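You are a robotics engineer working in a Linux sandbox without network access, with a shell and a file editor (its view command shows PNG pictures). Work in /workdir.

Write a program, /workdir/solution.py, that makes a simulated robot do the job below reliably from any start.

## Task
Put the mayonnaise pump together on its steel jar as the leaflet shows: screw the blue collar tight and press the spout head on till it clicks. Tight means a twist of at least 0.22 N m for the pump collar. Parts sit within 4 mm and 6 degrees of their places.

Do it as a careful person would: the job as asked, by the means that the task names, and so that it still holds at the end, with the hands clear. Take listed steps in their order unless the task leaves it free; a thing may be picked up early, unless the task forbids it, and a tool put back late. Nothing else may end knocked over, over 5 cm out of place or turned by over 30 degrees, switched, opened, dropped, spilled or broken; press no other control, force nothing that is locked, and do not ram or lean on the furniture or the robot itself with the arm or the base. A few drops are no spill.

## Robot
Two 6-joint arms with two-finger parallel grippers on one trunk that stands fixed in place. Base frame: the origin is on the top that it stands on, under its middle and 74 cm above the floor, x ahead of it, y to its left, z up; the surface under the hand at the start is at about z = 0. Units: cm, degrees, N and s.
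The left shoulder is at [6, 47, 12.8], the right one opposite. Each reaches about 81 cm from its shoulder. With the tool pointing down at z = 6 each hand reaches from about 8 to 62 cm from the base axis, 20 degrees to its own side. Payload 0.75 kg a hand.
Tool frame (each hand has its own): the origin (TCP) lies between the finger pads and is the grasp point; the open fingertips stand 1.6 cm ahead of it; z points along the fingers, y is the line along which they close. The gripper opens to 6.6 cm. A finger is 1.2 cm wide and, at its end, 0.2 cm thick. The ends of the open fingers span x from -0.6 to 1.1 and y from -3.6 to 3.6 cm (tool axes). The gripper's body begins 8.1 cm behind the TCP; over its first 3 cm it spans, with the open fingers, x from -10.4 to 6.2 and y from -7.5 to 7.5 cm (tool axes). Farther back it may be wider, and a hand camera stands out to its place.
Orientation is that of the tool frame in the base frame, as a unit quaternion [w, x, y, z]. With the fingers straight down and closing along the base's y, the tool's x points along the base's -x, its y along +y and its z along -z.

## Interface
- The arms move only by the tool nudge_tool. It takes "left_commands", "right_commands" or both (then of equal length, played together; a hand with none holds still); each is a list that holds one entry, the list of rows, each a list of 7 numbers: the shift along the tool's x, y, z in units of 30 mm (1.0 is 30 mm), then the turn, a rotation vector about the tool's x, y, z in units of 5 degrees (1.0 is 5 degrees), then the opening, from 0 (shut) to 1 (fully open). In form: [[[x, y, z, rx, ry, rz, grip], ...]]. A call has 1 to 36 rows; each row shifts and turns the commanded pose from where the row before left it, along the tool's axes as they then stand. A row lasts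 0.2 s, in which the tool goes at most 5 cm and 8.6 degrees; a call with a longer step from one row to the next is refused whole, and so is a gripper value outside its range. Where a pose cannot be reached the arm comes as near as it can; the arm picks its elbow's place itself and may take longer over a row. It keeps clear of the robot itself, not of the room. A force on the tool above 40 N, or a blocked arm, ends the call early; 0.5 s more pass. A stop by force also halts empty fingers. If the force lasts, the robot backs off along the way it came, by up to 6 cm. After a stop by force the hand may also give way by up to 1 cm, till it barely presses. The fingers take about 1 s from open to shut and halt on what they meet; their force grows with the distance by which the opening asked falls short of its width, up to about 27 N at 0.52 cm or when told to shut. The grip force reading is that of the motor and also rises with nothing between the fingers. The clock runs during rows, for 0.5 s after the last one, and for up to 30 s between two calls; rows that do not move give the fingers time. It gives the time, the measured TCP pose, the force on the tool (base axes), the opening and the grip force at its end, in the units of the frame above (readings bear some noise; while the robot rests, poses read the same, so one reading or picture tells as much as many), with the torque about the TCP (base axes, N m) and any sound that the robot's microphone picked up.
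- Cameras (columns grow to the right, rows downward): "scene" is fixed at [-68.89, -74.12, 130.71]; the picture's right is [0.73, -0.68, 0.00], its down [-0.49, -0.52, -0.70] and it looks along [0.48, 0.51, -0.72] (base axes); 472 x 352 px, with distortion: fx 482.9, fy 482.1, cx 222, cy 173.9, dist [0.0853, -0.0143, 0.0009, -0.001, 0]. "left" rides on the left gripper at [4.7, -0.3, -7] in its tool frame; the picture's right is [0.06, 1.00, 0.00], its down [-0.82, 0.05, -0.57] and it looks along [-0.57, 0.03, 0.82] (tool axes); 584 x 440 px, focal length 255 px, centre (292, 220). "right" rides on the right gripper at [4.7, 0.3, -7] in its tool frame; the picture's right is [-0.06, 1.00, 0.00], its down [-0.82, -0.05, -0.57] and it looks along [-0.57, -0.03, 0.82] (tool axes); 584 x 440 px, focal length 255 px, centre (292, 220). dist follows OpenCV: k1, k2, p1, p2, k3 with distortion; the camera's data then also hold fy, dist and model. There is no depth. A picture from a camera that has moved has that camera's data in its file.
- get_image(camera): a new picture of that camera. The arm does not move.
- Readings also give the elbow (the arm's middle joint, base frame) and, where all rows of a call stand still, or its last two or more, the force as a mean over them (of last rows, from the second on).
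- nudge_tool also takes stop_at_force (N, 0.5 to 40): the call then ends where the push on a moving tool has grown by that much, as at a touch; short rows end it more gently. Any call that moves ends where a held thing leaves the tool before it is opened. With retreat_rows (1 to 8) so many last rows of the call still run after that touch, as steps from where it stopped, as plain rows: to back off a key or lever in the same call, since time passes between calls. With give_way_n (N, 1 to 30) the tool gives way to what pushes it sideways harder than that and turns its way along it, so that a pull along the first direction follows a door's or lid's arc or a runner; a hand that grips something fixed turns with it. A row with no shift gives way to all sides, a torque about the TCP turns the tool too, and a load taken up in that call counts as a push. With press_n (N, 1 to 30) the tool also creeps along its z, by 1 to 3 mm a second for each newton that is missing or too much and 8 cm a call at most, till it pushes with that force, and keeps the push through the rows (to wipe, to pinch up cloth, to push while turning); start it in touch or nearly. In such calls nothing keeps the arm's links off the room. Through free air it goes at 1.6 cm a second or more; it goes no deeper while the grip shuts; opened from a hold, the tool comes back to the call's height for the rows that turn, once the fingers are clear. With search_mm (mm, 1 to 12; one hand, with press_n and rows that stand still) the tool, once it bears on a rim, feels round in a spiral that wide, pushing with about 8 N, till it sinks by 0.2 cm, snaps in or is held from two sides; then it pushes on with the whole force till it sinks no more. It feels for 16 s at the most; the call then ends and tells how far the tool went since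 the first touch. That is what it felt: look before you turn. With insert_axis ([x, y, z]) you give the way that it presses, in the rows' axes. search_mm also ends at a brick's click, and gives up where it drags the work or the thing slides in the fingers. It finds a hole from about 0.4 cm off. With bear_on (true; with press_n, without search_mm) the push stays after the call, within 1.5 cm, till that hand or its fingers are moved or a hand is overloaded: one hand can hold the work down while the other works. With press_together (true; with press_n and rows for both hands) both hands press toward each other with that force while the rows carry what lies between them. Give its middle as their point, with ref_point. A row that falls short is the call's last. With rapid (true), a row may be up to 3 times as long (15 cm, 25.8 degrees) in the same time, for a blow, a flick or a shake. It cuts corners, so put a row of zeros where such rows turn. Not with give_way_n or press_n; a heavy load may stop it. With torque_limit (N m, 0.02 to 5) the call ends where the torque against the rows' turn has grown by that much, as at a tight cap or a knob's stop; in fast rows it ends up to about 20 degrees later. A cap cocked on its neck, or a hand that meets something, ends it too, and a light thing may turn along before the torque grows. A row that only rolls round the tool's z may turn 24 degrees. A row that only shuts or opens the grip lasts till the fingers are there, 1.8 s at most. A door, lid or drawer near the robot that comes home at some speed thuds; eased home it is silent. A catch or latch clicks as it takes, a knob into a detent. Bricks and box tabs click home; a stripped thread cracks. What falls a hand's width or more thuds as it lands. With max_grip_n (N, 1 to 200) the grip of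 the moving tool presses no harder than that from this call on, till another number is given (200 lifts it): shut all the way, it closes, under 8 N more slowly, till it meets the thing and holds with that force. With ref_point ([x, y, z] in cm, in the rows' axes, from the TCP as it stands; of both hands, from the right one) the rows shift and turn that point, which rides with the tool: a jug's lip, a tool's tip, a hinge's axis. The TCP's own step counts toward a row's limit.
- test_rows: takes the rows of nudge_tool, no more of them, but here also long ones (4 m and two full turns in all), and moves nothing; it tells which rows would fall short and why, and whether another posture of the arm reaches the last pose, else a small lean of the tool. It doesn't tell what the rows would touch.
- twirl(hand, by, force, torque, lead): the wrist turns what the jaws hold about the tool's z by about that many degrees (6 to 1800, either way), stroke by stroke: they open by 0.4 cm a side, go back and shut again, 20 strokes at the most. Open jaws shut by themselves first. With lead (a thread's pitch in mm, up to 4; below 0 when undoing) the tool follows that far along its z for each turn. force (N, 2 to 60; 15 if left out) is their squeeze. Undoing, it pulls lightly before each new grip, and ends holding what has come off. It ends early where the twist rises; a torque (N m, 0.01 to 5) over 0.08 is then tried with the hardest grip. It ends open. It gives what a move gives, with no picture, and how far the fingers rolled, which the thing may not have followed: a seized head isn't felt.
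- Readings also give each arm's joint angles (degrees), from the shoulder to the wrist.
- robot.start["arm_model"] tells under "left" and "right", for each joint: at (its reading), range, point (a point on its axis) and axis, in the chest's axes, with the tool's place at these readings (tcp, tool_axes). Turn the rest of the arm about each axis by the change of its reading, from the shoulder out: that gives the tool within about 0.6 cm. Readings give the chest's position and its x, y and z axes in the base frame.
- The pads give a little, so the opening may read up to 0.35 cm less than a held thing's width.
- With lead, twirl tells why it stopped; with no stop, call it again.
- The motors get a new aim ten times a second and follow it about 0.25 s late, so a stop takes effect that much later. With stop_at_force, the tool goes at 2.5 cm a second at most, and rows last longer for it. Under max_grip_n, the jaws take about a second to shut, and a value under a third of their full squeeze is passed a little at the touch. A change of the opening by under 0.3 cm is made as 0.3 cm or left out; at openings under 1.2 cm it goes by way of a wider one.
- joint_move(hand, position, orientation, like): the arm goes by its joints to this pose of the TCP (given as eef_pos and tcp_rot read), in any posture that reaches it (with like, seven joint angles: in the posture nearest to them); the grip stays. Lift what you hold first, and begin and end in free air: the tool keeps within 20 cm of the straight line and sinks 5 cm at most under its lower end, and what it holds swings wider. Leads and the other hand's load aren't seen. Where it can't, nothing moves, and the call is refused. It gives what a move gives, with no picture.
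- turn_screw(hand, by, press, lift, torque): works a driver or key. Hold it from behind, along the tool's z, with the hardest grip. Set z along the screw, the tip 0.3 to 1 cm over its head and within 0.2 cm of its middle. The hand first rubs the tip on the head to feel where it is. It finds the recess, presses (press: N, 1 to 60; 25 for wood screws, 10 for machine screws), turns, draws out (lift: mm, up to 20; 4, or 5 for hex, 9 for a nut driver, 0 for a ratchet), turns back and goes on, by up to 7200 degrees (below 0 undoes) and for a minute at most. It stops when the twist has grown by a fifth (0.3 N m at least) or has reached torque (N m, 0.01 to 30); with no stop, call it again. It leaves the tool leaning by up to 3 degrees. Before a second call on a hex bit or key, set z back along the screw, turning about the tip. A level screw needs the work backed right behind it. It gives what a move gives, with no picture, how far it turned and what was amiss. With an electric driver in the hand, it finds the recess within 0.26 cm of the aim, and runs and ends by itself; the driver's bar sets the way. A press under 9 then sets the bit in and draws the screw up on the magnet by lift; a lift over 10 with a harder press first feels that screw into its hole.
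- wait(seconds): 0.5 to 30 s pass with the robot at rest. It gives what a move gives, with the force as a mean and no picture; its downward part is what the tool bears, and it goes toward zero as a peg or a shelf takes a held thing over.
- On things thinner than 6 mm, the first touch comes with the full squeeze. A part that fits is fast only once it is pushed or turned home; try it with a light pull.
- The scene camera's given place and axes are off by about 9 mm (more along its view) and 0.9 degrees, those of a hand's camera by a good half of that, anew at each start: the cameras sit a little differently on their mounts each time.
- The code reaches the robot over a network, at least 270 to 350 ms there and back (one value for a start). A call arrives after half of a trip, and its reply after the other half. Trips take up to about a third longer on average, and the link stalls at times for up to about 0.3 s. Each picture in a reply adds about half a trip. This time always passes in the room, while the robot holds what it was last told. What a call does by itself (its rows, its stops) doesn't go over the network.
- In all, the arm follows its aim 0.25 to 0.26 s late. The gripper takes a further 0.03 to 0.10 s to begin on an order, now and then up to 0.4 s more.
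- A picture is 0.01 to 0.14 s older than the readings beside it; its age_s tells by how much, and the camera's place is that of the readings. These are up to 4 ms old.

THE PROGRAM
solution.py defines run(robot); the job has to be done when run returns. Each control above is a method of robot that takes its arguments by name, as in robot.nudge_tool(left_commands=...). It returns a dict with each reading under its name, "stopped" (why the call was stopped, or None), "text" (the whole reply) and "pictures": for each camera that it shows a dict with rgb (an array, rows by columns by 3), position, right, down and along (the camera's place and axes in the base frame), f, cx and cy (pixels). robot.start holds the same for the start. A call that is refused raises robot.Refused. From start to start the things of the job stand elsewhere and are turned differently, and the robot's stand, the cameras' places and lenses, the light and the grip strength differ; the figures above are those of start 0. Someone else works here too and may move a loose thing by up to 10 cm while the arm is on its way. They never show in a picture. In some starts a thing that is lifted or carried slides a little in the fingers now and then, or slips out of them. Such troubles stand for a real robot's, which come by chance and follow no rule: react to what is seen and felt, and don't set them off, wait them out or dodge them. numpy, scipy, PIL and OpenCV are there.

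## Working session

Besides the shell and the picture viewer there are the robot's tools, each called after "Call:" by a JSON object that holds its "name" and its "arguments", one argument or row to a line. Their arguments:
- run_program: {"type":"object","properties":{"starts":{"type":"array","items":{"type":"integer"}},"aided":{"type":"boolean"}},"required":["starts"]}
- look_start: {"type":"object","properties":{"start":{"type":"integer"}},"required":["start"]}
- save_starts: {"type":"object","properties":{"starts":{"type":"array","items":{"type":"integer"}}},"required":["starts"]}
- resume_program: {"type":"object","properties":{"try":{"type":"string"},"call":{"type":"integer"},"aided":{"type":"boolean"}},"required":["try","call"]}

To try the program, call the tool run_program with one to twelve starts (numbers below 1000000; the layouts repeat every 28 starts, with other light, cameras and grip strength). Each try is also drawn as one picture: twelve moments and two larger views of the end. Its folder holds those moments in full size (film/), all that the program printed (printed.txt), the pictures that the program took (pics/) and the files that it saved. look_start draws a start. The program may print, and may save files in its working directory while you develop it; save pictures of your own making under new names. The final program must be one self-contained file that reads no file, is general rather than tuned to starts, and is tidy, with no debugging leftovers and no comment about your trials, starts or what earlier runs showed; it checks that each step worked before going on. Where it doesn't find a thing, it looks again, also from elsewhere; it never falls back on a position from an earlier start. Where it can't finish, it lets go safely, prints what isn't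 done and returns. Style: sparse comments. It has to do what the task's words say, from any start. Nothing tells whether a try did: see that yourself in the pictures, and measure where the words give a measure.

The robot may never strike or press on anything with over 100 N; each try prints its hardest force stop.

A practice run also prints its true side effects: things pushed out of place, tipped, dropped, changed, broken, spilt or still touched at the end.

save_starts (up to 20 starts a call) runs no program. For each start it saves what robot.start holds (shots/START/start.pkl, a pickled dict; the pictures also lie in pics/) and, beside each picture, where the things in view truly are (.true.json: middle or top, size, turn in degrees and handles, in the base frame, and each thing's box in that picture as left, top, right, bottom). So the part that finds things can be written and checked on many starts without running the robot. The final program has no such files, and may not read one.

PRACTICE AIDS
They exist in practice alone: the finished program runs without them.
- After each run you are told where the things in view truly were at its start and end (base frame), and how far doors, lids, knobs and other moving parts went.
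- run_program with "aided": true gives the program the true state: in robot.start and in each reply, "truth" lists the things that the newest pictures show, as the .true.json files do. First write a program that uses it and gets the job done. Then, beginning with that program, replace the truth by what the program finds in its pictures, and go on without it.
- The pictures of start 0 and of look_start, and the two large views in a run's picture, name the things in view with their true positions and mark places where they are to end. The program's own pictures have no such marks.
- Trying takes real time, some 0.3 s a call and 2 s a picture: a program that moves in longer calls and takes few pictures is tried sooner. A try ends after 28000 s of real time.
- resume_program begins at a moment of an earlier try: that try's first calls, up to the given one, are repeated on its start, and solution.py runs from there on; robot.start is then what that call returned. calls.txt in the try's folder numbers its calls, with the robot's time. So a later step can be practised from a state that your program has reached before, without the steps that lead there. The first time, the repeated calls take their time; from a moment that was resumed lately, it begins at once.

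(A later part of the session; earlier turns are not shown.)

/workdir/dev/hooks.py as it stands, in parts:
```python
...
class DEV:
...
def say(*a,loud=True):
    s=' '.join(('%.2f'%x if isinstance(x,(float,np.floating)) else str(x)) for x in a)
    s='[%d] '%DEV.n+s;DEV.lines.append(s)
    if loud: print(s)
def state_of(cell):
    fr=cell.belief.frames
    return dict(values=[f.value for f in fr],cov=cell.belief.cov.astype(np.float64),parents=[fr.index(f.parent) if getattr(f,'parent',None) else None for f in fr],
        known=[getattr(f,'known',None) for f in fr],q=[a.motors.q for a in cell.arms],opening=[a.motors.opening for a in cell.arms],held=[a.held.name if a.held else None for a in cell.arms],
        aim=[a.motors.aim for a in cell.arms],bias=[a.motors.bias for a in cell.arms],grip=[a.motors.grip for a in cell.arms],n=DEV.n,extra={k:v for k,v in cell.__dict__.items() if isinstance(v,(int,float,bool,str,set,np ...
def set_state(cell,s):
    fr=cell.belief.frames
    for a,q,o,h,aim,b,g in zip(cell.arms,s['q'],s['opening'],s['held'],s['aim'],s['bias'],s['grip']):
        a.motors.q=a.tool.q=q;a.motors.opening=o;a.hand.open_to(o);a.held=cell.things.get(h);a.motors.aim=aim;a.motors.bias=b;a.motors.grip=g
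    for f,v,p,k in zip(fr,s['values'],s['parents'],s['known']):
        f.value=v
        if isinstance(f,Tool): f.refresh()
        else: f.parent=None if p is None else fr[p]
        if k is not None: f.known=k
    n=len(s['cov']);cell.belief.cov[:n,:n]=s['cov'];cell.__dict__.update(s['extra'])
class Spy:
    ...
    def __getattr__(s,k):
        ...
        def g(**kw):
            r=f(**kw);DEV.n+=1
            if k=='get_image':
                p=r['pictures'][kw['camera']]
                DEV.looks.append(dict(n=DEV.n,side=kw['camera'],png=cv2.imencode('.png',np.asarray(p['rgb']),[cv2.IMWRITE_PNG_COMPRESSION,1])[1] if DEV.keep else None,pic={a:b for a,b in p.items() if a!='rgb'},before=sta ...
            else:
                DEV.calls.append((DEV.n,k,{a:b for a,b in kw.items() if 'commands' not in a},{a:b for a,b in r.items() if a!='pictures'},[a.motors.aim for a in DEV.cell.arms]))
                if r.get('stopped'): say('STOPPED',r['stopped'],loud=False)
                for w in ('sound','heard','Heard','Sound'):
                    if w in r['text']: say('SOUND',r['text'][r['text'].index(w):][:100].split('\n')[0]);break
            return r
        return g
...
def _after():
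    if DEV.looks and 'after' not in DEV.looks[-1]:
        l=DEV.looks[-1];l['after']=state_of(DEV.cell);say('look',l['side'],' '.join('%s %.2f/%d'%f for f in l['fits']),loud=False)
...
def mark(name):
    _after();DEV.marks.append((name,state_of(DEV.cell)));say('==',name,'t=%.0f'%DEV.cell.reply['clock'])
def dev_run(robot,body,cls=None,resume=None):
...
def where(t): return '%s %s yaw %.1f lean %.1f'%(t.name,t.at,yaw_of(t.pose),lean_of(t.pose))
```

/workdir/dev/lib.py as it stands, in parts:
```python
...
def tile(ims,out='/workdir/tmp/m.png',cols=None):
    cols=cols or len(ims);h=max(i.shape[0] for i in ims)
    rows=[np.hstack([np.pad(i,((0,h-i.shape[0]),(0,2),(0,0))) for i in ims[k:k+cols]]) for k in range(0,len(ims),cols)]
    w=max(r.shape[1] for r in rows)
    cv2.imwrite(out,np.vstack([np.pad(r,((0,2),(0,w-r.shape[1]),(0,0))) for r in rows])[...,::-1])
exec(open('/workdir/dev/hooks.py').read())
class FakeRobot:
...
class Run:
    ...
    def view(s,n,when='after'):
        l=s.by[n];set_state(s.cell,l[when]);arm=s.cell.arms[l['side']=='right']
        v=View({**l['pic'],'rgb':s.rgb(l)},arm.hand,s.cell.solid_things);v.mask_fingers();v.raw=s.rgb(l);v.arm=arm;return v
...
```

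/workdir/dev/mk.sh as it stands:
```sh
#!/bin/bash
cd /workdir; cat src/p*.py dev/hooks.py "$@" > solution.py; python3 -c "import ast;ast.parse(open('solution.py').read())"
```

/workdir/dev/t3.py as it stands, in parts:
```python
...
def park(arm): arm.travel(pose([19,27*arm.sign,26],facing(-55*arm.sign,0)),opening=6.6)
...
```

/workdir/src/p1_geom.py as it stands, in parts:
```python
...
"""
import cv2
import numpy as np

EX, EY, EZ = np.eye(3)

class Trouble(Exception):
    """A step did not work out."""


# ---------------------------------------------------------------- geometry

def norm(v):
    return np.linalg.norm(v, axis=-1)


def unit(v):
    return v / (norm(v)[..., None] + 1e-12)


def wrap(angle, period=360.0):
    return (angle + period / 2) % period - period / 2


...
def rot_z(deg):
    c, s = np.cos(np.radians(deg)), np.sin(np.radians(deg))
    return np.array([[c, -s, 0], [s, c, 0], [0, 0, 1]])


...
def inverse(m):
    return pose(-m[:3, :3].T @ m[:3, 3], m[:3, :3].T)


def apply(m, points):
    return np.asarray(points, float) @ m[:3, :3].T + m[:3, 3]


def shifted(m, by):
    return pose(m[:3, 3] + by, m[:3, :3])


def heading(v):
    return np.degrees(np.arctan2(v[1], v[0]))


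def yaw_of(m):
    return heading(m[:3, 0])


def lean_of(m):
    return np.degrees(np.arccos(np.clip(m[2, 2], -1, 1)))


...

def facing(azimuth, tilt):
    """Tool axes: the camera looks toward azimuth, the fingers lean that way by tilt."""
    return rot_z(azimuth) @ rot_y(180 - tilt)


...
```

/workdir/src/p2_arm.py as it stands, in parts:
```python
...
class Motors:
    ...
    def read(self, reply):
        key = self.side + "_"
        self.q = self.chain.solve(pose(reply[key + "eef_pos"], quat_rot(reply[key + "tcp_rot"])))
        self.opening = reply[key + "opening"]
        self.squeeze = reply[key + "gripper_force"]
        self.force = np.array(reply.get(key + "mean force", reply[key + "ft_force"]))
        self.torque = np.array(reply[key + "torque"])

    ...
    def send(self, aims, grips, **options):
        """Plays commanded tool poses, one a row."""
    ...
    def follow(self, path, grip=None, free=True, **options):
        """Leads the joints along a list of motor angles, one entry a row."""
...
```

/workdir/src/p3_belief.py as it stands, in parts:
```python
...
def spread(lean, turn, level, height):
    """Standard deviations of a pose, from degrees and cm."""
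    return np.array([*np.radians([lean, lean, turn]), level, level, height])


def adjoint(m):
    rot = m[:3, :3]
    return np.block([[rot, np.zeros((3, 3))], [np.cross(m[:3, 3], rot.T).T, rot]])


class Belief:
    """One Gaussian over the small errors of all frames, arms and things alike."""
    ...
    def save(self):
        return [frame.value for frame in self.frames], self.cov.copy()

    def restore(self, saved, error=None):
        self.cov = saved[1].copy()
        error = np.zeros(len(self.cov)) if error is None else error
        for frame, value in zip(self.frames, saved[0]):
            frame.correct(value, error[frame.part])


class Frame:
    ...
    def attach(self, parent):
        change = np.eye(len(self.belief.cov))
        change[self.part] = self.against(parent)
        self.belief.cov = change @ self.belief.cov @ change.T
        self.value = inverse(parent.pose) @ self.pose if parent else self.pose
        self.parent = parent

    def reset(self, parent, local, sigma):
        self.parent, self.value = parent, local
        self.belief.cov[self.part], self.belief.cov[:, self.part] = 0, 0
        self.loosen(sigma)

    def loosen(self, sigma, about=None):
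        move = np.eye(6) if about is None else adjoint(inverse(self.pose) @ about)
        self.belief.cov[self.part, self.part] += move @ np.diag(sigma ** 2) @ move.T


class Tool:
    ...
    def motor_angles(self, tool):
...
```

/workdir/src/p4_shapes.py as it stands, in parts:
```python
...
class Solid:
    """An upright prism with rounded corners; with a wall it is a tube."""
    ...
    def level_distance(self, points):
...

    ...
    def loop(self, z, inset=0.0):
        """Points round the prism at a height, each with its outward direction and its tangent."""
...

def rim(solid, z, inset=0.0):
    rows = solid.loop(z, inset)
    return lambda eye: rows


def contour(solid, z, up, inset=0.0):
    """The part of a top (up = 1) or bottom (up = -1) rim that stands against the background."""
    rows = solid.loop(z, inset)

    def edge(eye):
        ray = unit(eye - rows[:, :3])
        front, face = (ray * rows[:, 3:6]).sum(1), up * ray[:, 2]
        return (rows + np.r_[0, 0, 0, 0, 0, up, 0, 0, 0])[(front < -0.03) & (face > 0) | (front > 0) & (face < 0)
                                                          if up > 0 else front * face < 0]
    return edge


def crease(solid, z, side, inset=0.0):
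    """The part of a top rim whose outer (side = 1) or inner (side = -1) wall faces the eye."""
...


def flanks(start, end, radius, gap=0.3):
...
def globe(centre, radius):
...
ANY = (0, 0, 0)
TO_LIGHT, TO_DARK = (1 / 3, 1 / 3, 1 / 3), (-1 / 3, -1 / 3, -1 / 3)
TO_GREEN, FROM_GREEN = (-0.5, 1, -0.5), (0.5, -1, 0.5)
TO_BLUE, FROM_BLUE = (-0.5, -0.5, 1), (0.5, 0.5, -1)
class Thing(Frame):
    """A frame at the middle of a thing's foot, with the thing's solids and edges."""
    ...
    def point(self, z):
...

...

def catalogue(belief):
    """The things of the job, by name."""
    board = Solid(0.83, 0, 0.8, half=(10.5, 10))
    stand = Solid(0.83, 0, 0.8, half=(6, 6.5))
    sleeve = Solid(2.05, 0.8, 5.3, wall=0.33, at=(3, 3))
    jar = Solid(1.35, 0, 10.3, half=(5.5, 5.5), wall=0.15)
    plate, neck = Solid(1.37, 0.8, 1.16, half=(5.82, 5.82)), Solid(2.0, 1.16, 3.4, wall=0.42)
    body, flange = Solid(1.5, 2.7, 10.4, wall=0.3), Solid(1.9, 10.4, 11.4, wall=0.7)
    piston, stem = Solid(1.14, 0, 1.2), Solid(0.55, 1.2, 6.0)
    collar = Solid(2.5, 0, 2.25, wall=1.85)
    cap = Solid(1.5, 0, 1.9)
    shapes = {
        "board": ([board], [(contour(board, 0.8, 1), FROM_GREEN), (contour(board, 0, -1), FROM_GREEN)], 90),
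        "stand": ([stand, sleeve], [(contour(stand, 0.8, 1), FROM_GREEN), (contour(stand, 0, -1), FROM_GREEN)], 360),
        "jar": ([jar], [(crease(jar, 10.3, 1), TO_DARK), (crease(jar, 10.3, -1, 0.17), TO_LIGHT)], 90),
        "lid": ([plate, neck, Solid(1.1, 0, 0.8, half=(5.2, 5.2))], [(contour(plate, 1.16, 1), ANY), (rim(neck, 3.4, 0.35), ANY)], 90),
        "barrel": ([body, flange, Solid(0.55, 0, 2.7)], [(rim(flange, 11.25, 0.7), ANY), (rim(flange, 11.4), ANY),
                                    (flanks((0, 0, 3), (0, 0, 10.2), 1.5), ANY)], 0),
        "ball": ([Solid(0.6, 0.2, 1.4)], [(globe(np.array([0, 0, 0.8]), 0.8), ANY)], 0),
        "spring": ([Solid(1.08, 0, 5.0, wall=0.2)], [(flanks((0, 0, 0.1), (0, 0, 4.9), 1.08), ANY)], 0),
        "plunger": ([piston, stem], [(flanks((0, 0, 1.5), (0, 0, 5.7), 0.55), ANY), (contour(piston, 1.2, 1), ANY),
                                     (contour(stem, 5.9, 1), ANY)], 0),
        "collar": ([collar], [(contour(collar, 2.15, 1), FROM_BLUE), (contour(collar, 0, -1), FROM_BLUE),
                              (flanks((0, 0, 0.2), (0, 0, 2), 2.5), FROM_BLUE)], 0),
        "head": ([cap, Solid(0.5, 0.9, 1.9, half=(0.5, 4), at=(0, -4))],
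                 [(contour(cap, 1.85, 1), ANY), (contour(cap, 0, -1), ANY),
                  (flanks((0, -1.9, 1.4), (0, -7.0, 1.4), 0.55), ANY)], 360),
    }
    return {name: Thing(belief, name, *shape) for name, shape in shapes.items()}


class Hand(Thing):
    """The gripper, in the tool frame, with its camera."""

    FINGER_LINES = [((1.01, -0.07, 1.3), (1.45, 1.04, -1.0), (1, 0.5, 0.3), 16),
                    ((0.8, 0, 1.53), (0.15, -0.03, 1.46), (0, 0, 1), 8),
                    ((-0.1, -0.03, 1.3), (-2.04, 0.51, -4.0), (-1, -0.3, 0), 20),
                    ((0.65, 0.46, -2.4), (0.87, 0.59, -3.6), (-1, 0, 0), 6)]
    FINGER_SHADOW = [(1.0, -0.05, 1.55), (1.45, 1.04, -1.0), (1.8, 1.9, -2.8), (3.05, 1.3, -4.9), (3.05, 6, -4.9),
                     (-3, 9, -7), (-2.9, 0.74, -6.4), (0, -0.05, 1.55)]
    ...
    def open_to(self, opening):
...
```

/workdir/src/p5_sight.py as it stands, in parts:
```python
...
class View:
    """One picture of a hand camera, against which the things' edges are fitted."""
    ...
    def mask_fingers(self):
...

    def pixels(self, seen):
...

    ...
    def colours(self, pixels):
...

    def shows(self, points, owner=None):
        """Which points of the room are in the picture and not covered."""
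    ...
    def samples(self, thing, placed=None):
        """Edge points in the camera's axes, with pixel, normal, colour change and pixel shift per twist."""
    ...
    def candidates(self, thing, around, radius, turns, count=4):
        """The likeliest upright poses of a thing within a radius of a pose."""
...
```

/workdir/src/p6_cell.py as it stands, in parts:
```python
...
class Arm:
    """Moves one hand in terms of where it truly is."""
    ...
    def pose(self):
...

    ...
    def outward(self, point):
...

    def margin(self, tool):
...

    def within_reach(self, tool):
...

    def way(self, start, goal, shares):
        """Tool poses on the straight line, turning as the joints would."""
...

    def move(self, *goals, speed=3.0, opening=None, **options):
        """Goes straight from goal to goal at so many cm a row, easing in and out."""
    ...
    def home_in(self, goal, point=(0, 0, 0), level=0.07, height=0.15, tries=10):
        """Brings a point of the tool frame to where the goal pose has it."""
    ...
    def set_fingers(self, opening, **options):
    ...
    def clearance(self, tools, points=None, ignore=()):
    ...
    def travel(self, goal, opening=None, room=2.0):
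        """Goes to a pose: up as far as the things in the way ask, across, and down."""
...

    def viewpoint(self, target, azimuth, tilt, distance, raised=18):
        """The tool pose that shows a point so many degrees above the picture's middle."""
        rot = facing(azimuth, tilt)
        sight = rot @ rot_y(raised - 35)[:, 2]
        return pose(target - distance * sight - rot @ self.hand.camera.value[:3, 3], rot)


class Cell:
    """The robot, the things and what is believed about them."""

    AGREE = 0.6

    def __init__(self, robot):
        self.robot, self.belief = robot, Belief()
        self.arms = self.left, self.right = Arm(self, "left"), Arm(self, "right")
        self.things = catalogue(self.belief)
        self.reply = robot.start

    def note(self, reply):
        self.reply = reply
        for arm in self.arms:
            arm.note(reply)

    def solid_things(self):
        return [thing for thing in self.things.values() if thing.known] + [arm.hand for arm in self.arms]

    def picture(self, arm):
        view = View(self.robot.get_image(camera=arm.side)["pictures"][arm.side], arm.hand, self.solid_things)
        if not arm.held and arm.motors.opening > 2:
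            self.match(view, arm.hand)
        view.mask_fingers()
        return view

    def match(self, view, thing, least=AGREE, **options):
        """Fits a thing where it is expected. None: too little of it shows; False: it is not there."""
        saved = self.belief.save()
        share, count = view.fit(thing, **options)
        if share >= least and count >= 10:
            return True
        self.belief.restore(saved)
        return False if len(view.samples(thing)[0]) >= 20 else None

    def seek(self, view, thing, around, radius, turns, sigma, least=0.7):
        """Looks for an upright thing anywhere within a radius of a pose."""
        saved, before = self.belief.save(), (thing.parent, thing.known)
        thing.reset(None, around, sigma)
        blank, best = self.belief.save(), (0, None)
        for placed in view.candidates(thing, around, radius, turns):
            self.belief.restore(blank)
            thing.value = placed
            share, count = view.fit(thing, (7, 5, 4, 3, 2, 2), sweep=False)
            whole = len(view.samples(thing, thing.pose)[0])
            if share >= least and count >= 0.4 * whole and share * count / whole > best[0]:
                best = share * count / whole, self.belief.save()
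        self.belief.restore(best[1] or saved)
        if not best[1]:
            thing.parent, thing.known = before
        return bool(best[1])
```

View /workdir/tmp/m.png

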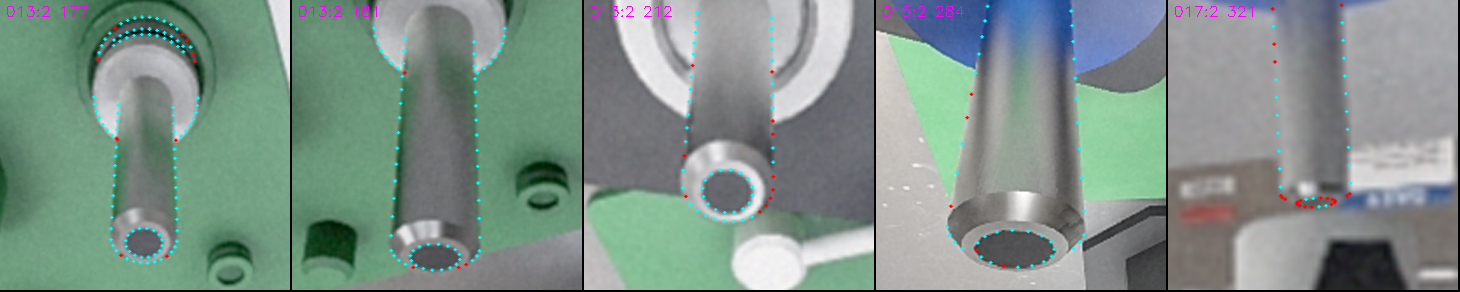

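```bash
cd /workdir; python3 - <<'E'
s=open('src/p4_shapes.py').read()
a=s.index('def rim(');b=s.index('def contour(')
s=s[:a]+'''def rim(solid, z, inset=0.0):
    """A ring on a top face; it shows where the eye is well above it."""
    rows = solid.loop(z, inset)
    return lambda eye: rows[unit(eye - rows[:, :3])[:, 2] > 0.3]


def seam(solid, z, up):
    """A line round the side wall, crossed upward (up = 1) or downward (up = -1)."""
    rows = solid.loop(z)
    crossed = np.c_[rows[:, :3], 0.3 * rows[:, 3:6] + up * EZ, rows[:, 6:]]
    return lambda eye: crossed[(unit(eye - rows[:, :3]) * rows[:, 3:6]).sum(1) > 0.35]


'''+s[b:]
a=s.index('def catalogue(');b=s.index('class Hand(')
s=s[:a]+'''def catalogue(belief):
    """The things of the job, by name: their solids, their edges and the turn after which they look alike."""
    board = Solid(0.83, 0, 0.8, half=(10.5, 10))
    stand, sleeve = Solid(0.83, 0, 0.8, half=(6, 6.5)), Solid(2.05, 0.8, 5.3, wall=0.33, at=(3, 3))
    jar = Solid(1.35, 0, 10.3, half=(5.5, 5.5), wall=0.15)
    plug, plate = Solid(1.1, 0, 0.8, half=(5.2, 5.2)), Solid(1.37, 0.8, 1.16, half=(5.82, 5.82))
    neck = Solid(2.0, 1.16, 3.4, wall=0.42)
    tip, body, flange = Solid(0.55, 0, 2.7), Solid(1.5, 2.7, 10.4, wall=0.22), Solid(1.9, 10.4, 11.4, wall=0.6)
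    coil = Solid(1.06, 0, 5.0, wall=0.1)
    piston, stem = Solid(1.15, 0, 1.3), Solid(0.6, 1.3, 6.0)
    collar = Solid(2.52, 0, 2.25, wall=1.85)
    cap, spout = Solid(1.5, 0, 1.85), Solid(0.45, 1.2, 2.0, half=(0.45, 4), at=(0, -4))
    shapes = {
        "board": ([board], [(contour(board, 0.8, 1), FROM_GREEN), (contour(board, 0, -1), FROM_GREEN)], 90),
        "stand": ([stand, sleeve], [(contour(stand, 0.8, 1), FROM_GREEN), (contour(stand, 0, -1), FROM_GREEN)], 360),
        "jar": ([jar], [(crease(jar, 10.3, 1), TO_DARK), (crease(jar, 10.3, -1, 0.17), TO_LIGHT)], 90),
        "lid": ([plug, plate, neck], [(contour(plate, 1.16, 1), ANY), (rim(neck, 3.4, 0.35), ANY)], 90),
        "barrel": ([tip, body, flange],
                   [(crease(flange, 11.25, -1, 0.66), TO_LIGHT), (rim(flange, 11.4), ANY),
                    (flanks((0, 0, 3), (0, 0, 10.2), 1.5), ANY), (flanks((0, 0, 0.1), (0, 0, 1.5), 0.55), ANY)], 0),
        "ball": ([Solid(0.6, 0.2, 1.4)], [(globe(np.array([0, 0, 0.8]), 0.8), ANY)], 0),
        "spring": ([coil], [(flanks((0, 0, 0.1), (0, 0, 4.9), 1.08), ANY), (contour(coil, 4.93, 1), ANY),
                            (contour(coil, 0.1, -1), ANY), (crease(coil, 4.9, -1, 0.14), ANY)], 0),
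        "plunger": ([piston, stem],
                    [(flanks((0, 0, 1.6), (0, 0, 5.7), 0.6), ANY), (rim(stem, 6.0, 0.27), TO_LIGHT),
                     (contour(piston, 1.3, 1), ANY), (contour(piston, 0.15, -1), ANY),
                     (seam(piston, 0.55, -1), TO_LIGHT), (seam(piston, 0.8, 1), TO_LIGHT)], 0),
        "collar": ([collar], [(contour(collar, 2.15, 1, 0.03), FROM_BLUE), (contour(collar, 0.07, -1), FROM_BLUE),
                              (flanks((0, 0, 0.2), (0, 0, 2), 2.53), FROM_BLUE)], 0),
        "head": ([cap, spout],
                 [(contour(cap, 1.83, 1), ANY), (contour(cap, 0.02, -1), ANY), (rim(cap, 2.05, 0.26), ANY),
                  (flanks((0, 0, 0.2), (0, 0, 1.6), 1.51), ANY), (flanks((0, -1.9, 1.6), (0, -7.0, 1.6), 0.48), ANY)], 360),
    }
    return {name: Thing(belief, name, *shape) for name, shape in shapes.items()}


'''+s[b:]
open('src/p4_shapes.py','w').write(s)
E
cd dev; python3 - <<'E'
from lib import *
ims=[]
for r in ('010_start1','010_start3','010_start4','011_start2'):
  R=Run(r)
  for l in R.looks:
    if not any(f[0]=='jar' and f[2]>20 for f in l['fits']) or l['n']>45: continue
    v=R.view(l['n']);j=R.cell.things['jar']
    for k in range(4):
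        F=j.pose@pose(rot=rot_z(90*k));n=-F[:3,1];c=apply(F,[0,-5.5,5]);cs=unit(v.camera.at-c)@n
        if cs<.12 or abs(wrap(heading(n)-180))>45: continue
        x,z=np.meshgrid(np.arange(-5.5,5.5,.06),np.arange(10.3,0,-.06))
        px=v.pixels(apply(inverse(v.camera.pose)@F,np.stack([x,0*x-5.5,z],-1))).astype(np.float32)
        im=cv2.remap(v.raw,px[...,0],px[...,1],cv2.INTER_CUBIC);cv2.putText(im,'%s %d %.2f'%(r[-1],l['n'],cs),(2,12),0,.4,(255,0,255));ims.append(im)
tile(ims,cols=7)
E
```

```text
(no output)
```

View /workdir/tmp/m.png

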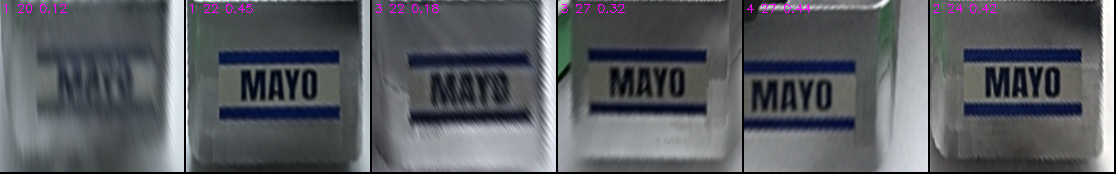

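```bash
cd /workdir; python3 - <<'E'
s=open('src/p1_geom.py').read()
s=s.replace('import cv2\nimport numpy as np\n','from collections import namedtuple\n\nimport cv2\nimport numpy as np\n')
s=s.replace('''class Trouble(Exception):
    """A step did not work out."""
''','''class Trouble(Exception):
    """The job cannot be finished."""


class Setback(Exception):
    """An attempt at a step failed and can be made again."""
''')
s=s.replace('''def facing(azimuth''','''def bearing(tool):
    """The azimuth toward which a tool's camera looks."""
    return wrap(heading(tool[:3, 1]) - 90)


def facing(azimuth''')
open('src/p1_geom.py','w').write(s)

s=open('src/p6_cell.py').read()
a=s.index('class Cell:')
s=s[:a]+'''class Cell:
    """The robot, the things and what is believed about them."""

    AGREE = 0.6

    def __init__(self, robot):
        self.robot, self.belief = robot, Belief()
        self.arms = self.left, self.right = Arm(self, "left"), Arm(self, "right")
        self.things = catalogue(self.belief)
        self.board, self.stand, self.jar, self.lid = (self.things[n] for n in ("board", "stand", "jar", "lid"))
        self.reply, self.snaps = robot.start, 0

    def note(self, reply):
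        self.reply = reply
        self.snaps += any(sound in ("snap", "click") for sound in reply.get("heard") or ())
        for arm in self.arms:
            arm.note(reply)

    def other(self, arm):
        return self.right if arm is self.left else self.left

    def nearest(self, point):
        return sorted(self.arms, key=lambda arm: norm(point - arm.chain.shoulder))

    def solid_things(self):
        return [thing for thing in self.things.values() if thing.known] + [arm.hand for arm in self.arms]

    def picture(self, arm):
        """A new view, in which the fingers and the two green racks pin down where the camera is."""
        view = View(self.robot.get_image(camera=arm.side)["pictures"][arm.side], arm.hand, self.solid_things)
        if not arm.held and arm.motors.opening > 2:
            self.match(view, arm.hand)
        view.mask_fingers()
        for rack in sorted((self.board, self.stand), key=lambda rack: norm(rack.at - arm.tool.at)):
            if rack.known:
                self.match(view, rack, 0.7, reaches=(6, 4, 3, 2, 2))
        return view

    def match(self, view, thing, least=AGREE, **options):
        """Fits a thing where it is expected. None: too little of it shows; False: it is not there."""
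        saved = self.belief.save()
        share, count = view.fit(thing, **options)
        if share >= least and count >= 12:
            return True
        self.belief.restore(saved)
        return False if len(view.samples(thing)[0]) >= 20 else None

    def track(self, view, thing, sigma, about=None):
        """Like match, for a thing that may have shifted by about sigma."""
        saved = self.belief.save()
        share, count = view.fit(thing)
        calm = self.belief.save()
        if share < 0.88:
            self.belief.restore(saved)
            thing.loosen(sigma, about)
            if self.match(view, thing, max(self.AGREE, share + 0.15), reaches=(6, 4, 3, 2, 2)):
                return True
        found = share >= self.AGREE and count >= 12
        self.belief.restore(calm if found else saved)
        return found or (False if len(view.samples(thing)[0]) >= 20 else None)

    def ground(self, point):
        """The height of the surface under a point, and how far the point is from a step in it."""
        gaps = [rack.solids[0].level_distance(apply(inverse(rack.pose), point))
                for rack in (self.board, self.stand) if rack.known]
        gap = min(gaps, default=99)
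        return 0.8 * (gap < 0), abs(gap)

    def seek(self, view, thing, places, radius, least=0.7, allowed=lambda: True):
        """Looks for a thing anywhere within a radius of some poses, turned in any way about the vertical."""
        saved, before = self.belief.save(), (thing.parent, thing.known)
        turns = np.arange(0, thing.symmetry, 4 if thing.symmetry < 360 else 6) if thing.symmetry else [0]
        thing.reset(None, places[0], spread(0.05, 5 if thing.symmetry else 0, 2, 0.03))
        blank, best = self.belief.save(), (0, None)
        for place in places:
            self.belief.restore(blank)
            for placed in view.candidates(thing, place, radius, turns):
                self.belief.restore(blank)
                thing.value = placed
                share, count = view.fit(thing, (7, 5, 4, 3, 2, 2), sweep=False)
                whole = len(view.samples(thing, thing.pose)[0])
                if share >= least and count >= 0.4 * whole and share * count / whole > best[0] and allowed():
                    best = share * count / whole, self.belief.save()
        self.belief.restore(best[1] or saved)
        if not best[1]:
            thing.parent, thing.known = before
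        return bool(best[1])
'''
s=s.replace('''    def viewpoint(self''','''    def park(self):
        self.travel(pose([19, 27 * self.sign, 26], facing(-55 * self.sign, 0)), None if self.held else 6.6)

    def relax(self):
        self.move(self.pose, free=False)

    def roll(self, by, down=0.0, step=8, **options):
        """Turns the tool about its own axis, aiming somewhat lower than it stands."""
        q, rows = self.motors.q, int(np.ceil(abs(by) / step))
        sink = self.tool.motor_angles(shifted(self.pose, -down * EZ)) - q
        path = [q + np.r_[sink[:5] * min(1, k / 2), by * k / rows] for k in range(1, rows + 1)]
        return self.motors.follow(path, free=False, **options)

    def viewpoint(self''')
open('src/p6_cell.py','w').write(s)
E
cat > src/p7_job.py <<'E'


# ---------------------------------------------------------------- the job

# grip: height on the part; width: the opening when it is held; tilt: the fingers' preferred lean;
# entry, release, rest: heights of the part's foot over the base's foot; opening: how far to let go.
Step = namedtuple("Step", "name base grip width tilt entry release rest opening")
STEPS = [Step("lid", "jar", 2.45, 3.88, 15, 10.3, 9.5, 9.5, 6.6),
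         Step("barrel", "lid", 11.1, 3.64, 20, 3.4, -6.3, -7.1, 6.6),
         Step("ball", "barrel", 0.8, 1.44, 20, 11.3, 11.5, 2.0, 2.6),
         Step("spring", "barrel", 4.0, 1.96, 20, 11.4, 8.8, 4.9, 3.2),
         Step("plunger", "barrel", 5.2, 1.05, 20, 11.4, 9.9, 9.9, 3.2),
         Step("collar", "lid", 1.15, 4.83, 0, 7.0, 3.25, 3.25, 6.6),
         Step("head", "lid", 1.15, 2.9, 0, 8.8, 7.6, 7.6, 6.6)]
SOCKETS = {"barrel": (3, 3, 0.8), "spring": (-3, 3, 0.8), "plunger": (3, -3.5, 0.8), "ball": (-3, -3.5, 1.6)}
PAD = np.array([0.25, 0, 0.8])
TIGHT_HEIGHT, TIGHT_TORQUE = 2.4, 0.34


class Job(Cell):
    def __init__(self, robot):
        super().__init__(robot)
        self.done, self.label = [], None

    @property
    def root(self):
        """The part by which the growing pump is found."""
        return self.lid if "lid" in self.done else self.jar

    # ---- finding things

    def survey(self):
        for arm in self.arms:
            arm.move(pose([20, 24 * arm.sign, 30], facing(-50 * arm.sign, 0)))
        for arm, racks in ((self.left, (self.board, self.stand)), (self.right, (self.stand, self.board))):
            self.find_rack(arm, [rack for rack in racks if not rack.known])
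            arm.park()
        self.find_root(np.array([16, 0, 0]))

    def find_rack(self, arm, racks):
        s = arm.sign
        for x, y, azimuth in ((14, 22.5, -60), (14, 22.5, -100), (22, 28, -60), (8, 28, -100), (22, 16, -60)):
            middle = np.array([x, y * s, 0])
            arm.travel(arm.viewpoint(middle, azimuth * s, -22, 36, 14))
            view = self.picture(arm)
            rack = next((rack for rack in racks if self.seek(view, rack, [pose(middle)], 12)), None)
            if rack:
                break
        else:
            raise Trouble("a green rack was not found")
        for azimuth, tilt, distance in ((-110, -10, 32), (-10, 0, 30), (-60, 20, 30), (-60, -5, 26)):
            arm.travel(arm.viewpoint(rack.at, azimuth * s, tilt, distance, 14))
            view = self.picture(arm)
        if rack is self.stand:
            self.read_stand(view)
        else:
            for name in ("lid", "collar", "head"):
                self.seek_loose(view, self.things[name], rack.at, 13)

    def read_stand(self, view):
        """Tells which way the stand is turned by the parts that stand in its sockets."""
        saved, start, best = self.belief.save(), self.stand.pose, (-1, None)
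        for turn in (0, 180):
            self.belief.restore(saved)
            self.stand.turn(turn)
            for name, at in SOCKETS.items():
                self.things[name].reset(self.stand, pose(at), spread(0.3, 0, 0.06, 0.02))
            state = self.belief.save()
            best = max(best, (sum(view.fit(self.things[name])[1] for name in SOCKETS), state), key=lambda b: b[0])
        self.belief.restore(best[1])

    def seek_loose(self, view, thing, middle, radius):
        def supported():
            height, gap = self.ground(thing.at)
            return abs(thing.at[2] - height) < 0.3 or gap < 1

        levels = (9.5,) if thing is self.root is self.lid else (0, 0.8)
        places = [pose([*middle[:2], z]) for z in levels]
        return self.seek(view, thing, places, radius, allowed=supported if len(levels) > 1 else lambda: True)

    def find_root(self, around):
        """Finds the jar, with whatever is on it by now, and has each free hand look at it."""
        root, self.label = self.root, None
        free = [arm for arm in self.nearest(around) if not arm.held]
        for arm in self.arms:
            arm.park()
        self.find(root, around, free, 10.3)
        for arm in free:
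            for azimuth, tilt in ((-75, 0), (-45, 15)):
                arm.travel(arm.viewpoint(self.jar.point(8), azimuth * arm.sign, tilt, 26, 10))
                self.look_at_pump(arm)
            arm.park()

    def find(self, thing, around, arms, height=None):
        """Searches round a place from several sides, and takes a second look at what it finds."""
        height = thing.height / 2 if height is None else height
        middle = np.r_[around[:2], height]
        known, thing.known = thing.known, False
        for turn, tilt, distance in ((0, -8, 28), (40, -8, 30), (-40, -8, 30), (0, 10, 24)):
            for arm in arms:
                arm.travel(arm.within_reach(arm.viewpoint(middle, arm.outward(middle) + turn, tilt, distance, 14)), 6.6)
                if self.seek_loose(self.picture(arm), thing, middle, 12):
                    spot = np.r_[thing.at[:2], height]
                    arm.travel(arm.viewpoint(spot, arm.outward(spot) + (25 if turn <= 0 else -25), 10, 24, 14))
                    if self.match(self.picture(arm), thing, 0.7):
                        return
                    thing.known = False
                if len(arms) > 1:
                    arm.park()
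        raise Trouble(f"the {thing.name} was not found")

    def look_at_pump(self, arm):
        """Fits what shows of the pump and of a part that is being brought to it."""
        view = self.picture(arm)
        found = self.track(view, self.root, spread(0, 3, 0.4, 0))
        if found:
            self.read_label(view)
            for name in ("barrel", "plunger", "collar"):
                if name in self.done and not (name == "barrel" and "collar" in self.done):
                    self.match(view, self.things[name], 0.7)
        for holder in self.arms:
            if holder.held:
                self.look_at_held(view, holder)
        return found

    def look_at_held(self, view, arm):
        part = arm.held
        sigma = np.array([*np.radians([1, 7, 3 if part.symmetry else 1]), 0.3, 0.03, 0.3])
        return self.track(view, part, sigma, arm.pose @ pose(PAD))

    def read_label(self, view):
        """Notes the azimuth of a side wall that shows the label's two blue stripes."""
        x, z = np.meshgrid(np.linspace(-2.6, 2.6, 14), np.arange(2, 8.6, 0.15))
        for turn in (0, 90, 180, 270):
            wall = self.jar.pose @ pose(rot=rot_z(turn))
            points = apply(wall, np.stack([0 * x + 5.55, x, z], -1))
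            if unit(view.camera.at - points.mean((0, 1))) @ wall[:3, 0] < 0.2:
                continue
            if view.shows(points.reshape(-1, 3), self.jar).mean() > 0.8:
                rgb = np.median(view.colours(view.pixels(apply(inverse(view.camera.pose), points))), 1)
                blue = rgb @ TO_BLUE / (rgb.mean(1) + 20)
                if min(blue[6:16].max(), blue[28:38].max()) - blue[17:27].max() > 0.15:
                    self.label = yaw_of(wall)

    # ---- taking a part

    def seat(self, arm, step, in_hand):
        """A function from the part's height over its base to the tool pose that holds it there."""
        base = self.things[step.base]
        if step.name == "head":
            turn = 90 * round((self.label + 90 - yaw_of(base.pose)) / 90)
        else:
            turn = wrap(arm.outward(base.at) - bearing(base.pose @ inverse(in_hand())))
            turn = 90 * round(turn / 90) if step.name == "lid" else turn

        def goal(z):
            aside = np.zeros(2)
            if step.name in ("collar", "head"):
                stem = apply(inverse(base.pose), self.things["plunger"].point(6))
                aside = stem[:2] * np.clip((z - 4) / 2, 0, 1)
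            return base.pose @ pose([*aside, z], rot_z(turn)) @ inverse(in_hand())
        return goal

    def choose_grasp(self, step):
        """The hand, and its pose in the part's frame, that best suit both taking and fitting the part."""
        part, options = self.things[step.name], []
        for rank, arm in enumerate(self.nearest(part.at)):
            for azimuth in range(0, 360, 10):
                if step.name == "head" and abs(wrap(azimuth - 90, 180)) > 30:
                    continue
                for tilt in range(0, 36, 5):
                    rot = facing(azimuth, tilt)
                    grasp = pose([0, 0, step.grip] - rot @ PAD, rot)
                    askew = abs(wrap(bearing(part.pose @ grasp) - arm.outward(part.at)))
                    options.append((3 * rank + abs(tilt - step.tilt) / 8 + (askew / 45) ** 2, arm, grasp))
        for _, arm, grasp in sorted(options, key=lambda option: option[0]):
            goal = self.seat(arm, step, lambda: inverse(grasp))
            taking = [shifted(part.pose @ grasp, z * EZ) for z in (0, 2, 4)]
            if min(arm.margin(tool) for tool in (*taking, goal(step.entry + 3), goal(step.release))) > 6:
                arm.hand.open_to(6.6)
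                room = arm.clearance(taking, ignore=(part, self.other(arm).hand, self.board, self.stand))
                arm.hand.open_to(arm.motors.opening)
                if room > 0.4:
                    return arm, grasp
        raise Trouble(f"the {step.name} is out of reach")

    def take(self, step):
        part = self.things[step.name]
        if not part.known:
            self.find(part, part.at, self.nearest(part.at)[:1])
        arm, grasp = self.choose_grasp(step)
        if arm.clearance([part.pose @ grasp], ignore=self.things.values()) < 0 or arm is not self.nearest(part.at)[0]:
            self.other(arm).park()
        arm.travel(shifted(part.pose @ grasp, 4 * EZ), 6.6)
        for height in (0.3, None):
            if not self.track(self.picture(arm), part, spread(1, 4 if part.symmetry else 0, 0.4, 0.05)):
                arm.move(shifted(arm.pose, 4 * EZ), speed=1)
                part.known = False
                raise Setback(f"the {step.name} is not where it was")
            if height:
                arm.move(shifted(part.pose @ grasp, height * EZ), speed=1)
            arm.home_in(part.pose @ grasp)
        arm.set_fingers(0)
        if abs(arm.motors.opening - step.width) > 0.3:
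            arm.set_fingers(6.6)
            arm.move(shifted(arm.pose, 4 * EZ), speed=1)
            raise Setback(f"the {step.name} was not gripped well")
        self.origin = part.pose
        part.attach(arm.tool)
        arm.held = part
        part.loosen(spread(1, 1 if part.symmetry else 0, 0.07, 0.05), pose(part.point(step.grip)))
        self.look_at_held(self.picture(arm), arm)
        arm.move(shifted(arm.pose, (8 if step.name == "barrel" else 4.5) * EZ), speed=0.8)
        self.check_held(arm, step)
        part.loosen(spread(1, 1 if part.symmetry else 0, 0.05, 0.05), pose(part.point(step.grip)))
        self.look_at_held(self.picture(arm), arm)
        return arm

    def check_held(self, arm, step):
        if arm.motors.opening < step.width - 0.5 or "left the" in (self.reply["stopped"] or ""):
            part, arm.held = arm.held, None
            part.attach(None)
            part.known = False
            arm.set_fingers(6.6)
            raise Setback(f"the {step.name} slipped out of the fingers")

    # ---- fitting a part

    def height_of(self, step):
        return apply(inverse(self.things[step.base].pose), self.things[step.name].at)[2]

    def watch(self, arm, point):
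        goal = arm.viewpoint(point, arm.outward(point), 40, 28, 7)
        if norm((goal - arm.pose)[:3, 3]) > 2.5:
            arm.travel(goal, 6.6)

    def line_up(self, arm, step):
        """Brings the held part to just over its place, as both cameras see it."""
        part, base, other = arm.held, self.things[step.base], self.other(arm)
        for _ in range(4):
            goal = self.seat(arm, step, lambda: part.value)
            self.watch(other, base.point(max(step.entry, 6 * (base is self.lid)) + 1))
            arm.travel(goal(max(step.entry, 8.8 * (step.name == "collar")) + 2.5))
            for height in (0.8, None):
                self.check_held(arm, step)
                part.loosen(spread(0.5, 0.5 if part.symmetry else 0, 0.03, 0.03), pose(part.point(step.grip)))
                if self.look_at_pump(other) is False:
                    break
                self.look_at_pump(arm)
                if height:
                    arm.move(goal(step.entry + height), speed=1)
            else:
                arm.home_in(goal(step.entry + 0.25), part.value[:3, 3], 0.06)
                return goal
            arm.move(shifted(arm.pose, 3 * EZ), speed=1)
            self.find_root(self.root.at)
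        raise Trouble("the jar does not stay in its place")

    def lower(self, arm, step, goal):
        """Lets the part down into its place. False if it is held up on the way."""
        heights = [z for z in step.entry - np.array([0.4, 0.9, 1.6, 2.8, 4.5, 7]) if z > step.release + 0.3]
        for z in heights + [step.release]:
            arm.move(goal(z), speed=0.5, free=False)
            self.check_held(arm, step)
            if self.height_of(step) > z + 0.6:
                return False
        if step.release == step.rest:
            for beyond in (0.3, 0.6):
                arm.move(goal(step.rest - beyond), speed=0.5, free=False)
                if self.height_of(step) < step.rest + 0.15:
                    break
        return self.height_of(step) < step.release + 0.35

    def press(self, arm, step, goal):
        """Pushes the head down its stem till it clicks."""
        snaps = self.snaps
        for z in np.arange(step.entry - 0.4, step.rest - 3, -0.4):
            arm.move(goal(z), speed=0.4, free=False)
            self.check_held(arm, step)
            if self.snaps > snaps:
                return True
            if self.height_of(step) > step.entry - 0.2 and z < step.entry - 0.9 or arm.motors.force[2] > 32:
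                break
        return False

    def let_go(self, arm, step):
        part, base = arm.held, self.things[step.base]
        arm.relax()
        arm.held = None
        turn = yaw_of(inverse(base.pose) @ part.pose)
        if step.name == "lid":
            turn = 90 * round(turn / 90)
        part.reset(base, pose([0, 0, step.rest], rot_z(turn)), spread(0.3, 1.5 if part.symmetry else 0, 0.05, 0.04))
        if step.name == "plunger":
            part.loosen(spread(1.5, 0, 0, 0))
        arm.set_fingers(step.opening)
        arm.move(shifted(arm.pose, 4 * EZ), speed=1)
        arm.set_fingers(6.6)

    def fit(self, step):
        arm = self.take(step)
        for _ in range(4):
            goal = self.line_up(arm, step)
            if (self.press if step.name == "head" else self.lower)(arm, step, goal):
                break
            arm.move(goal(step.entry + 2), speed=0.8, free=False)
            arm.held.loosen(spread(3, 2 if arm.held.symmetry else 0, 0.1, 0.2), arm.pose @ pose(PAD))
        else:
            raise Trouble(f"the {step.name} does not go into its place")
        self.let_go(arm, step)
        self.done.append(step.name)
        if step.name == "lid":
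            self.lid.attach(None)
            self.jar.attach(self.lid)
        for viewer in (arm, self.other(arm)):
            self.match(self.picture(viewer), self.things[step.name])
        if step.name == "collar":
            self.screw(step)

    # ---- the collar

    def screw(self, step):
        collar = self.things["collar"]
        arm, other = self.nearest(collar.at)
        if norm(other.tool.at - collar.at) < 14:
            other.park()
        other.travel(other.viewpoint(self.lid.point(4), other.outward(collar.at), 42, 32, 5), 6.6)
        for stroke in range(8):
            self.grip_collar(arm, step, stroke == 0)
            tight = self.turn_collar(arm)
            arm.relax()
            arm.set_fingers(6.4)
            collar.loosen(spread(0.3, 0, 0.03, 0.25))
            self.lid.loosen(spread(0, 2, 0.1, 0))
            self.look_at_pump(other)
            if tight:
                break
        arm.move(shifted(arm.pose, 7 * EZ), speed=1)
        if not tight or self.height_of(step) > TIGHT_HEIGHT + 0.3:
            raise Trouble("the collar is not screwed down tight")

    def grip_collar(self, arm, step, first):
        collar = self.things["collar"]

        def grasp():
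            rot = facing(arm.outward(collar.at) + 160, 0)
            return pose(collar.point(step.grip + PAD[2]), rot)
        if first:
            arm.travel(shifted(pose(grasp()[:3, 3], facing(arm.outward(collar.at), 0)), 3 * EZ), 6.6)
        arm.roll(-160 - arm.motors.q[5])
        for _ in range(1 + first):
            self.look_at_pump(arm)
            arm.move(grasp(), speed=1)
        arm.home_in(grasp())
        arm.set_fingers(0)

    def turn_collar(self, arm):
        """One stroke. True once the collar stands up to the tightening torque."""
        motors, idle = arm.motors, []
        while motors.q[5] < 150:
            if not arm.roll(min(80, 160 - motors.q[5]), 0.35, 6, torque_limit=0.2)["stopped"]:
                idle.append(motors.torque[2])
                continue
            arm.move(shifted(arm.pose, -0.5 * EZ), free=False)
            firm = 0
            for _ in range(15):
                if motors.q[5] > 168:
                    break
                motors.send([motors.aim @ pose(rot=rot_z(1.5 if firm == 0 else 0))] * 2, [0, 0])
                firm = firm + 1 if motors.torque[2] > np.median(idle + [0.13] * 2) + TIGHT_TORQUE else 0
                if firm == 2:
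                    return True
        return False

    # ---- the whole

    def assemble(self):
        self.survey()
        for step in STEPS:
            if step.name == "head" and self.label is None:
                self.find_root(self.root.at)
            for attempt in range(5):
                try:
                    self.fit(step)
                    break
                except Setback as setback:
                    print(setback)
            else:
                raise Trouble(f"the {step.name} could not be fitted")
        for arm in self.arms:
            arm.park()
E
python3 - <<'E'
s=open('/workdir/src/p3_belief.py').read()
s=s.replace('''    def loosen(self''','''    def turn(self, deg):
        """Renames the frame's axes by a turn about its z."""
        change = np.eye(len(self.belief.cov))
        change[self.part, self.part] = adjoint(pose(rot=rot_z(-deg)))
        self.belief.cov = change @ self.belief.cov @ change.T
        self.value = self.value @ pose(rot=rot_z(deg))

    def loosen(self''')
open('/workdir/src/p3_belief.py','w').write(s)
s=open('/workdir/dev/hooks.py').read()
s=s.replace("isinstance(v,(int,float,bool,str,set,np.ndarray))}","isinstance(v,(int,float,bool,str,set,np.ndarray)) or v is None}|dict(done=list(getattr(cell,'done',[]))))").replace("dict(done=list(getattr(cell,'done',[])))))","dict(done=list(getattr(cell,'done',[]))))")
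s=s.replace("cell.__dict__.update(s['extra'])","cell.__dict__.update(s['extra']);cell.done=list(getattr(cell,'done',[]))")
s=s.replace("""                for w in ('sound','heard','Heard','Sound'):
                    if w in r['text']: say('SOUND',r['text'][r['text'].index(w):][:100].split('\\n')[0]);break""","""                if r.get('heard'): say('SOUND',r['heard'],loud=r['heard']!=['snap'])""")
s=s.replace("say('==',name,'t=%.0f'%DEV.cell.reply['clock'])","say('==',name,'t=%.0f'%DEV.cell.reply['clock'],loud=name=='end')")
open('/workdir/dev/hooks.py','w').write(s)
E
cat > dev/full.py <<'E'
def _wrap(cls,name,before=None,after=None):
    f=getattr(cls,name)
    def g(s,*a,**k):
        if before: before(s,*a,**k)
        r=f(s,*a,**k)
        if after: _after();after(s,r,*a,**k)
        return r
    setattr(cls,name,g)
def _rel(c,step):
    rel=inverse(c.things[step.base].pose)@c.things[step.name].pose
    return '%s lean %.1f'%(rel[:3,3],lean_of(rel))
_wrap(Job,'fit',lambda c,step:mark('%s %d'%(step.name,sum(m[0].startswith(step.name) for m in DEV.marks))))
_wrap(Job,'screw',lambda c,step:mark('screw'))
_wrap(Job,'find',lambda c,t,*a,**k:say('find',t.name,loud=len(DEV.marks)>0),lambda c,r,t,*a,**k:say('found',where(t),loud=len(DEV.marks)>0))
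_wrap(Job,'choose_grasp',None,lambda c,r,step:say('grasp',r[0].side,'az %.0f tilt %.0f'%(bearing(c.things[step.name].pose@r[1]),180-lean_of(r[1])),where(c.things[step.name]),loud=False))
_wrap(Job,'line_up',None,lambda c,r,arm,step:say('lined',_rel(c,step),'in hand',apply(arm.held.value,[0,0,step.grip]),arm.held.value[:3,2],loud=False))
for n in ('lower','press'): _wrap(Job,n,None,lambda c,r,arm,step,g:say('lowered',step.name,r,_rel(c,step),'F',arm.motors.force,loud=not r))
_wrap(Job,'turn_collar',None,lambda c,r,arm:say('stroke',r,'q5 %.0f tq %.2f'%(arm.motors.q[5],arm.motors.torque[2]),_rel(c,STEPS[5]),where(c.lid),loud=False))
def body(c):
    try: c.assemble()
    finally:
        _after();c.robot.r.get_image(camera='scene')
def run(robot): dev_run(robot,body,Job)
E
dev/mk.sh dev/full.py; grep -n "extra" dev/hooks.py | cut -c1-400; cd dev; python3 - <<'E'
from lib import *
R=Run('011');c=R.cell
for l in R.looks[:8]:
    v=R.view(l['n'])
    for t in c.things.values():
        if t.name not in('board','stand'): t.known=False
    t0=time.time()
    if l['side']=='left': print(l['n'],[(c.seek_loose(v,c.things[n],c.board.at,13),where(c.things[n])) for n in ('lid','collar','head')],round(time.time()-t0,1))
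    else: c.read_stand(v);print(where(c.stand),c.things['barrel'].at)
E
```

```text
16:        aim=[a.motors.aim for a in cell.arms],bias=[a.motors.bias for a in cell.arms],grip=[a.motors.grip for a in cell.arms],n=DEV.n,extra={k:v for k,v in cell.__dict__.items() if isinstance(v,(int,float,bool,str,set,np.ndarray)) or v is None}|dict(done=list(getattr(cell,'done',[]))))
26:    n=len(s['cov']);cell.belief.cov[:n,:n]=s['cov'];cell.__dict__.update(s['extra']);cell.done=list(getattr(cell,'done',[]))
4 [(True, 'lid [18.95 26.71  0.82] yaw 88.0 lean 0.0'), (True, 'collar [ 8.86 27.05  0.78] yaw 0.0 lean 0.0'), (True, 'head [18.58 16.04  0.8 ] yaw -94.0 lean 0.0')] 10.4
6 [(True, 'lid [18.77 27.1   0.82] yaw 88.8 lean 0.0'), (True, 'collar [ 8.67 27.22  0.77] yaw -0.0 lean 0.0'), (True, 'head [18.6  16.44  0.8 ] yaw -91.3 lean 0.0')] 13.1
8 [(True, 'lid [18.65 27.17  0.79] yaw -1.0 lean 0.0'), (True, 'collar [ 8.57 27.26  0.79] yaw -0.0 lean 0.0'), (True, 'head [18.59 16.55  0.8 ] yaw -90.9 lean 0.0')] 14.2
10 [(True, 'lid [18.8  26.86  0.79] yaw 88.8 lean 0.0'), (True, 'collar [ 8.7  27.03  0.77] yaw 0.0 lean 0.0'), (True, 'head [18.64 16.18  0.8 ] yaw -92.3 lean 0.0')] 13.6
stand [ 17.13 -20.54  -0.  ] yaw -89.9 lean 0.0 [ 20.13 -23.54   0.8 ]
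stand [ 17.06 -20.34   0.  ] yaw -89.5 lean 0.0 [ 20.09 -23.31   0.8 ]
stand [ 17.67 -20.24   0.  ] yaw -89.6 lean 0.0 [ 20.69 -23.23   0.8 ]
stand [ 17.6 -19.7   0. ] yaw -89.9 lean 0.0 [ 20.61 -22.69   0.8 ]
```

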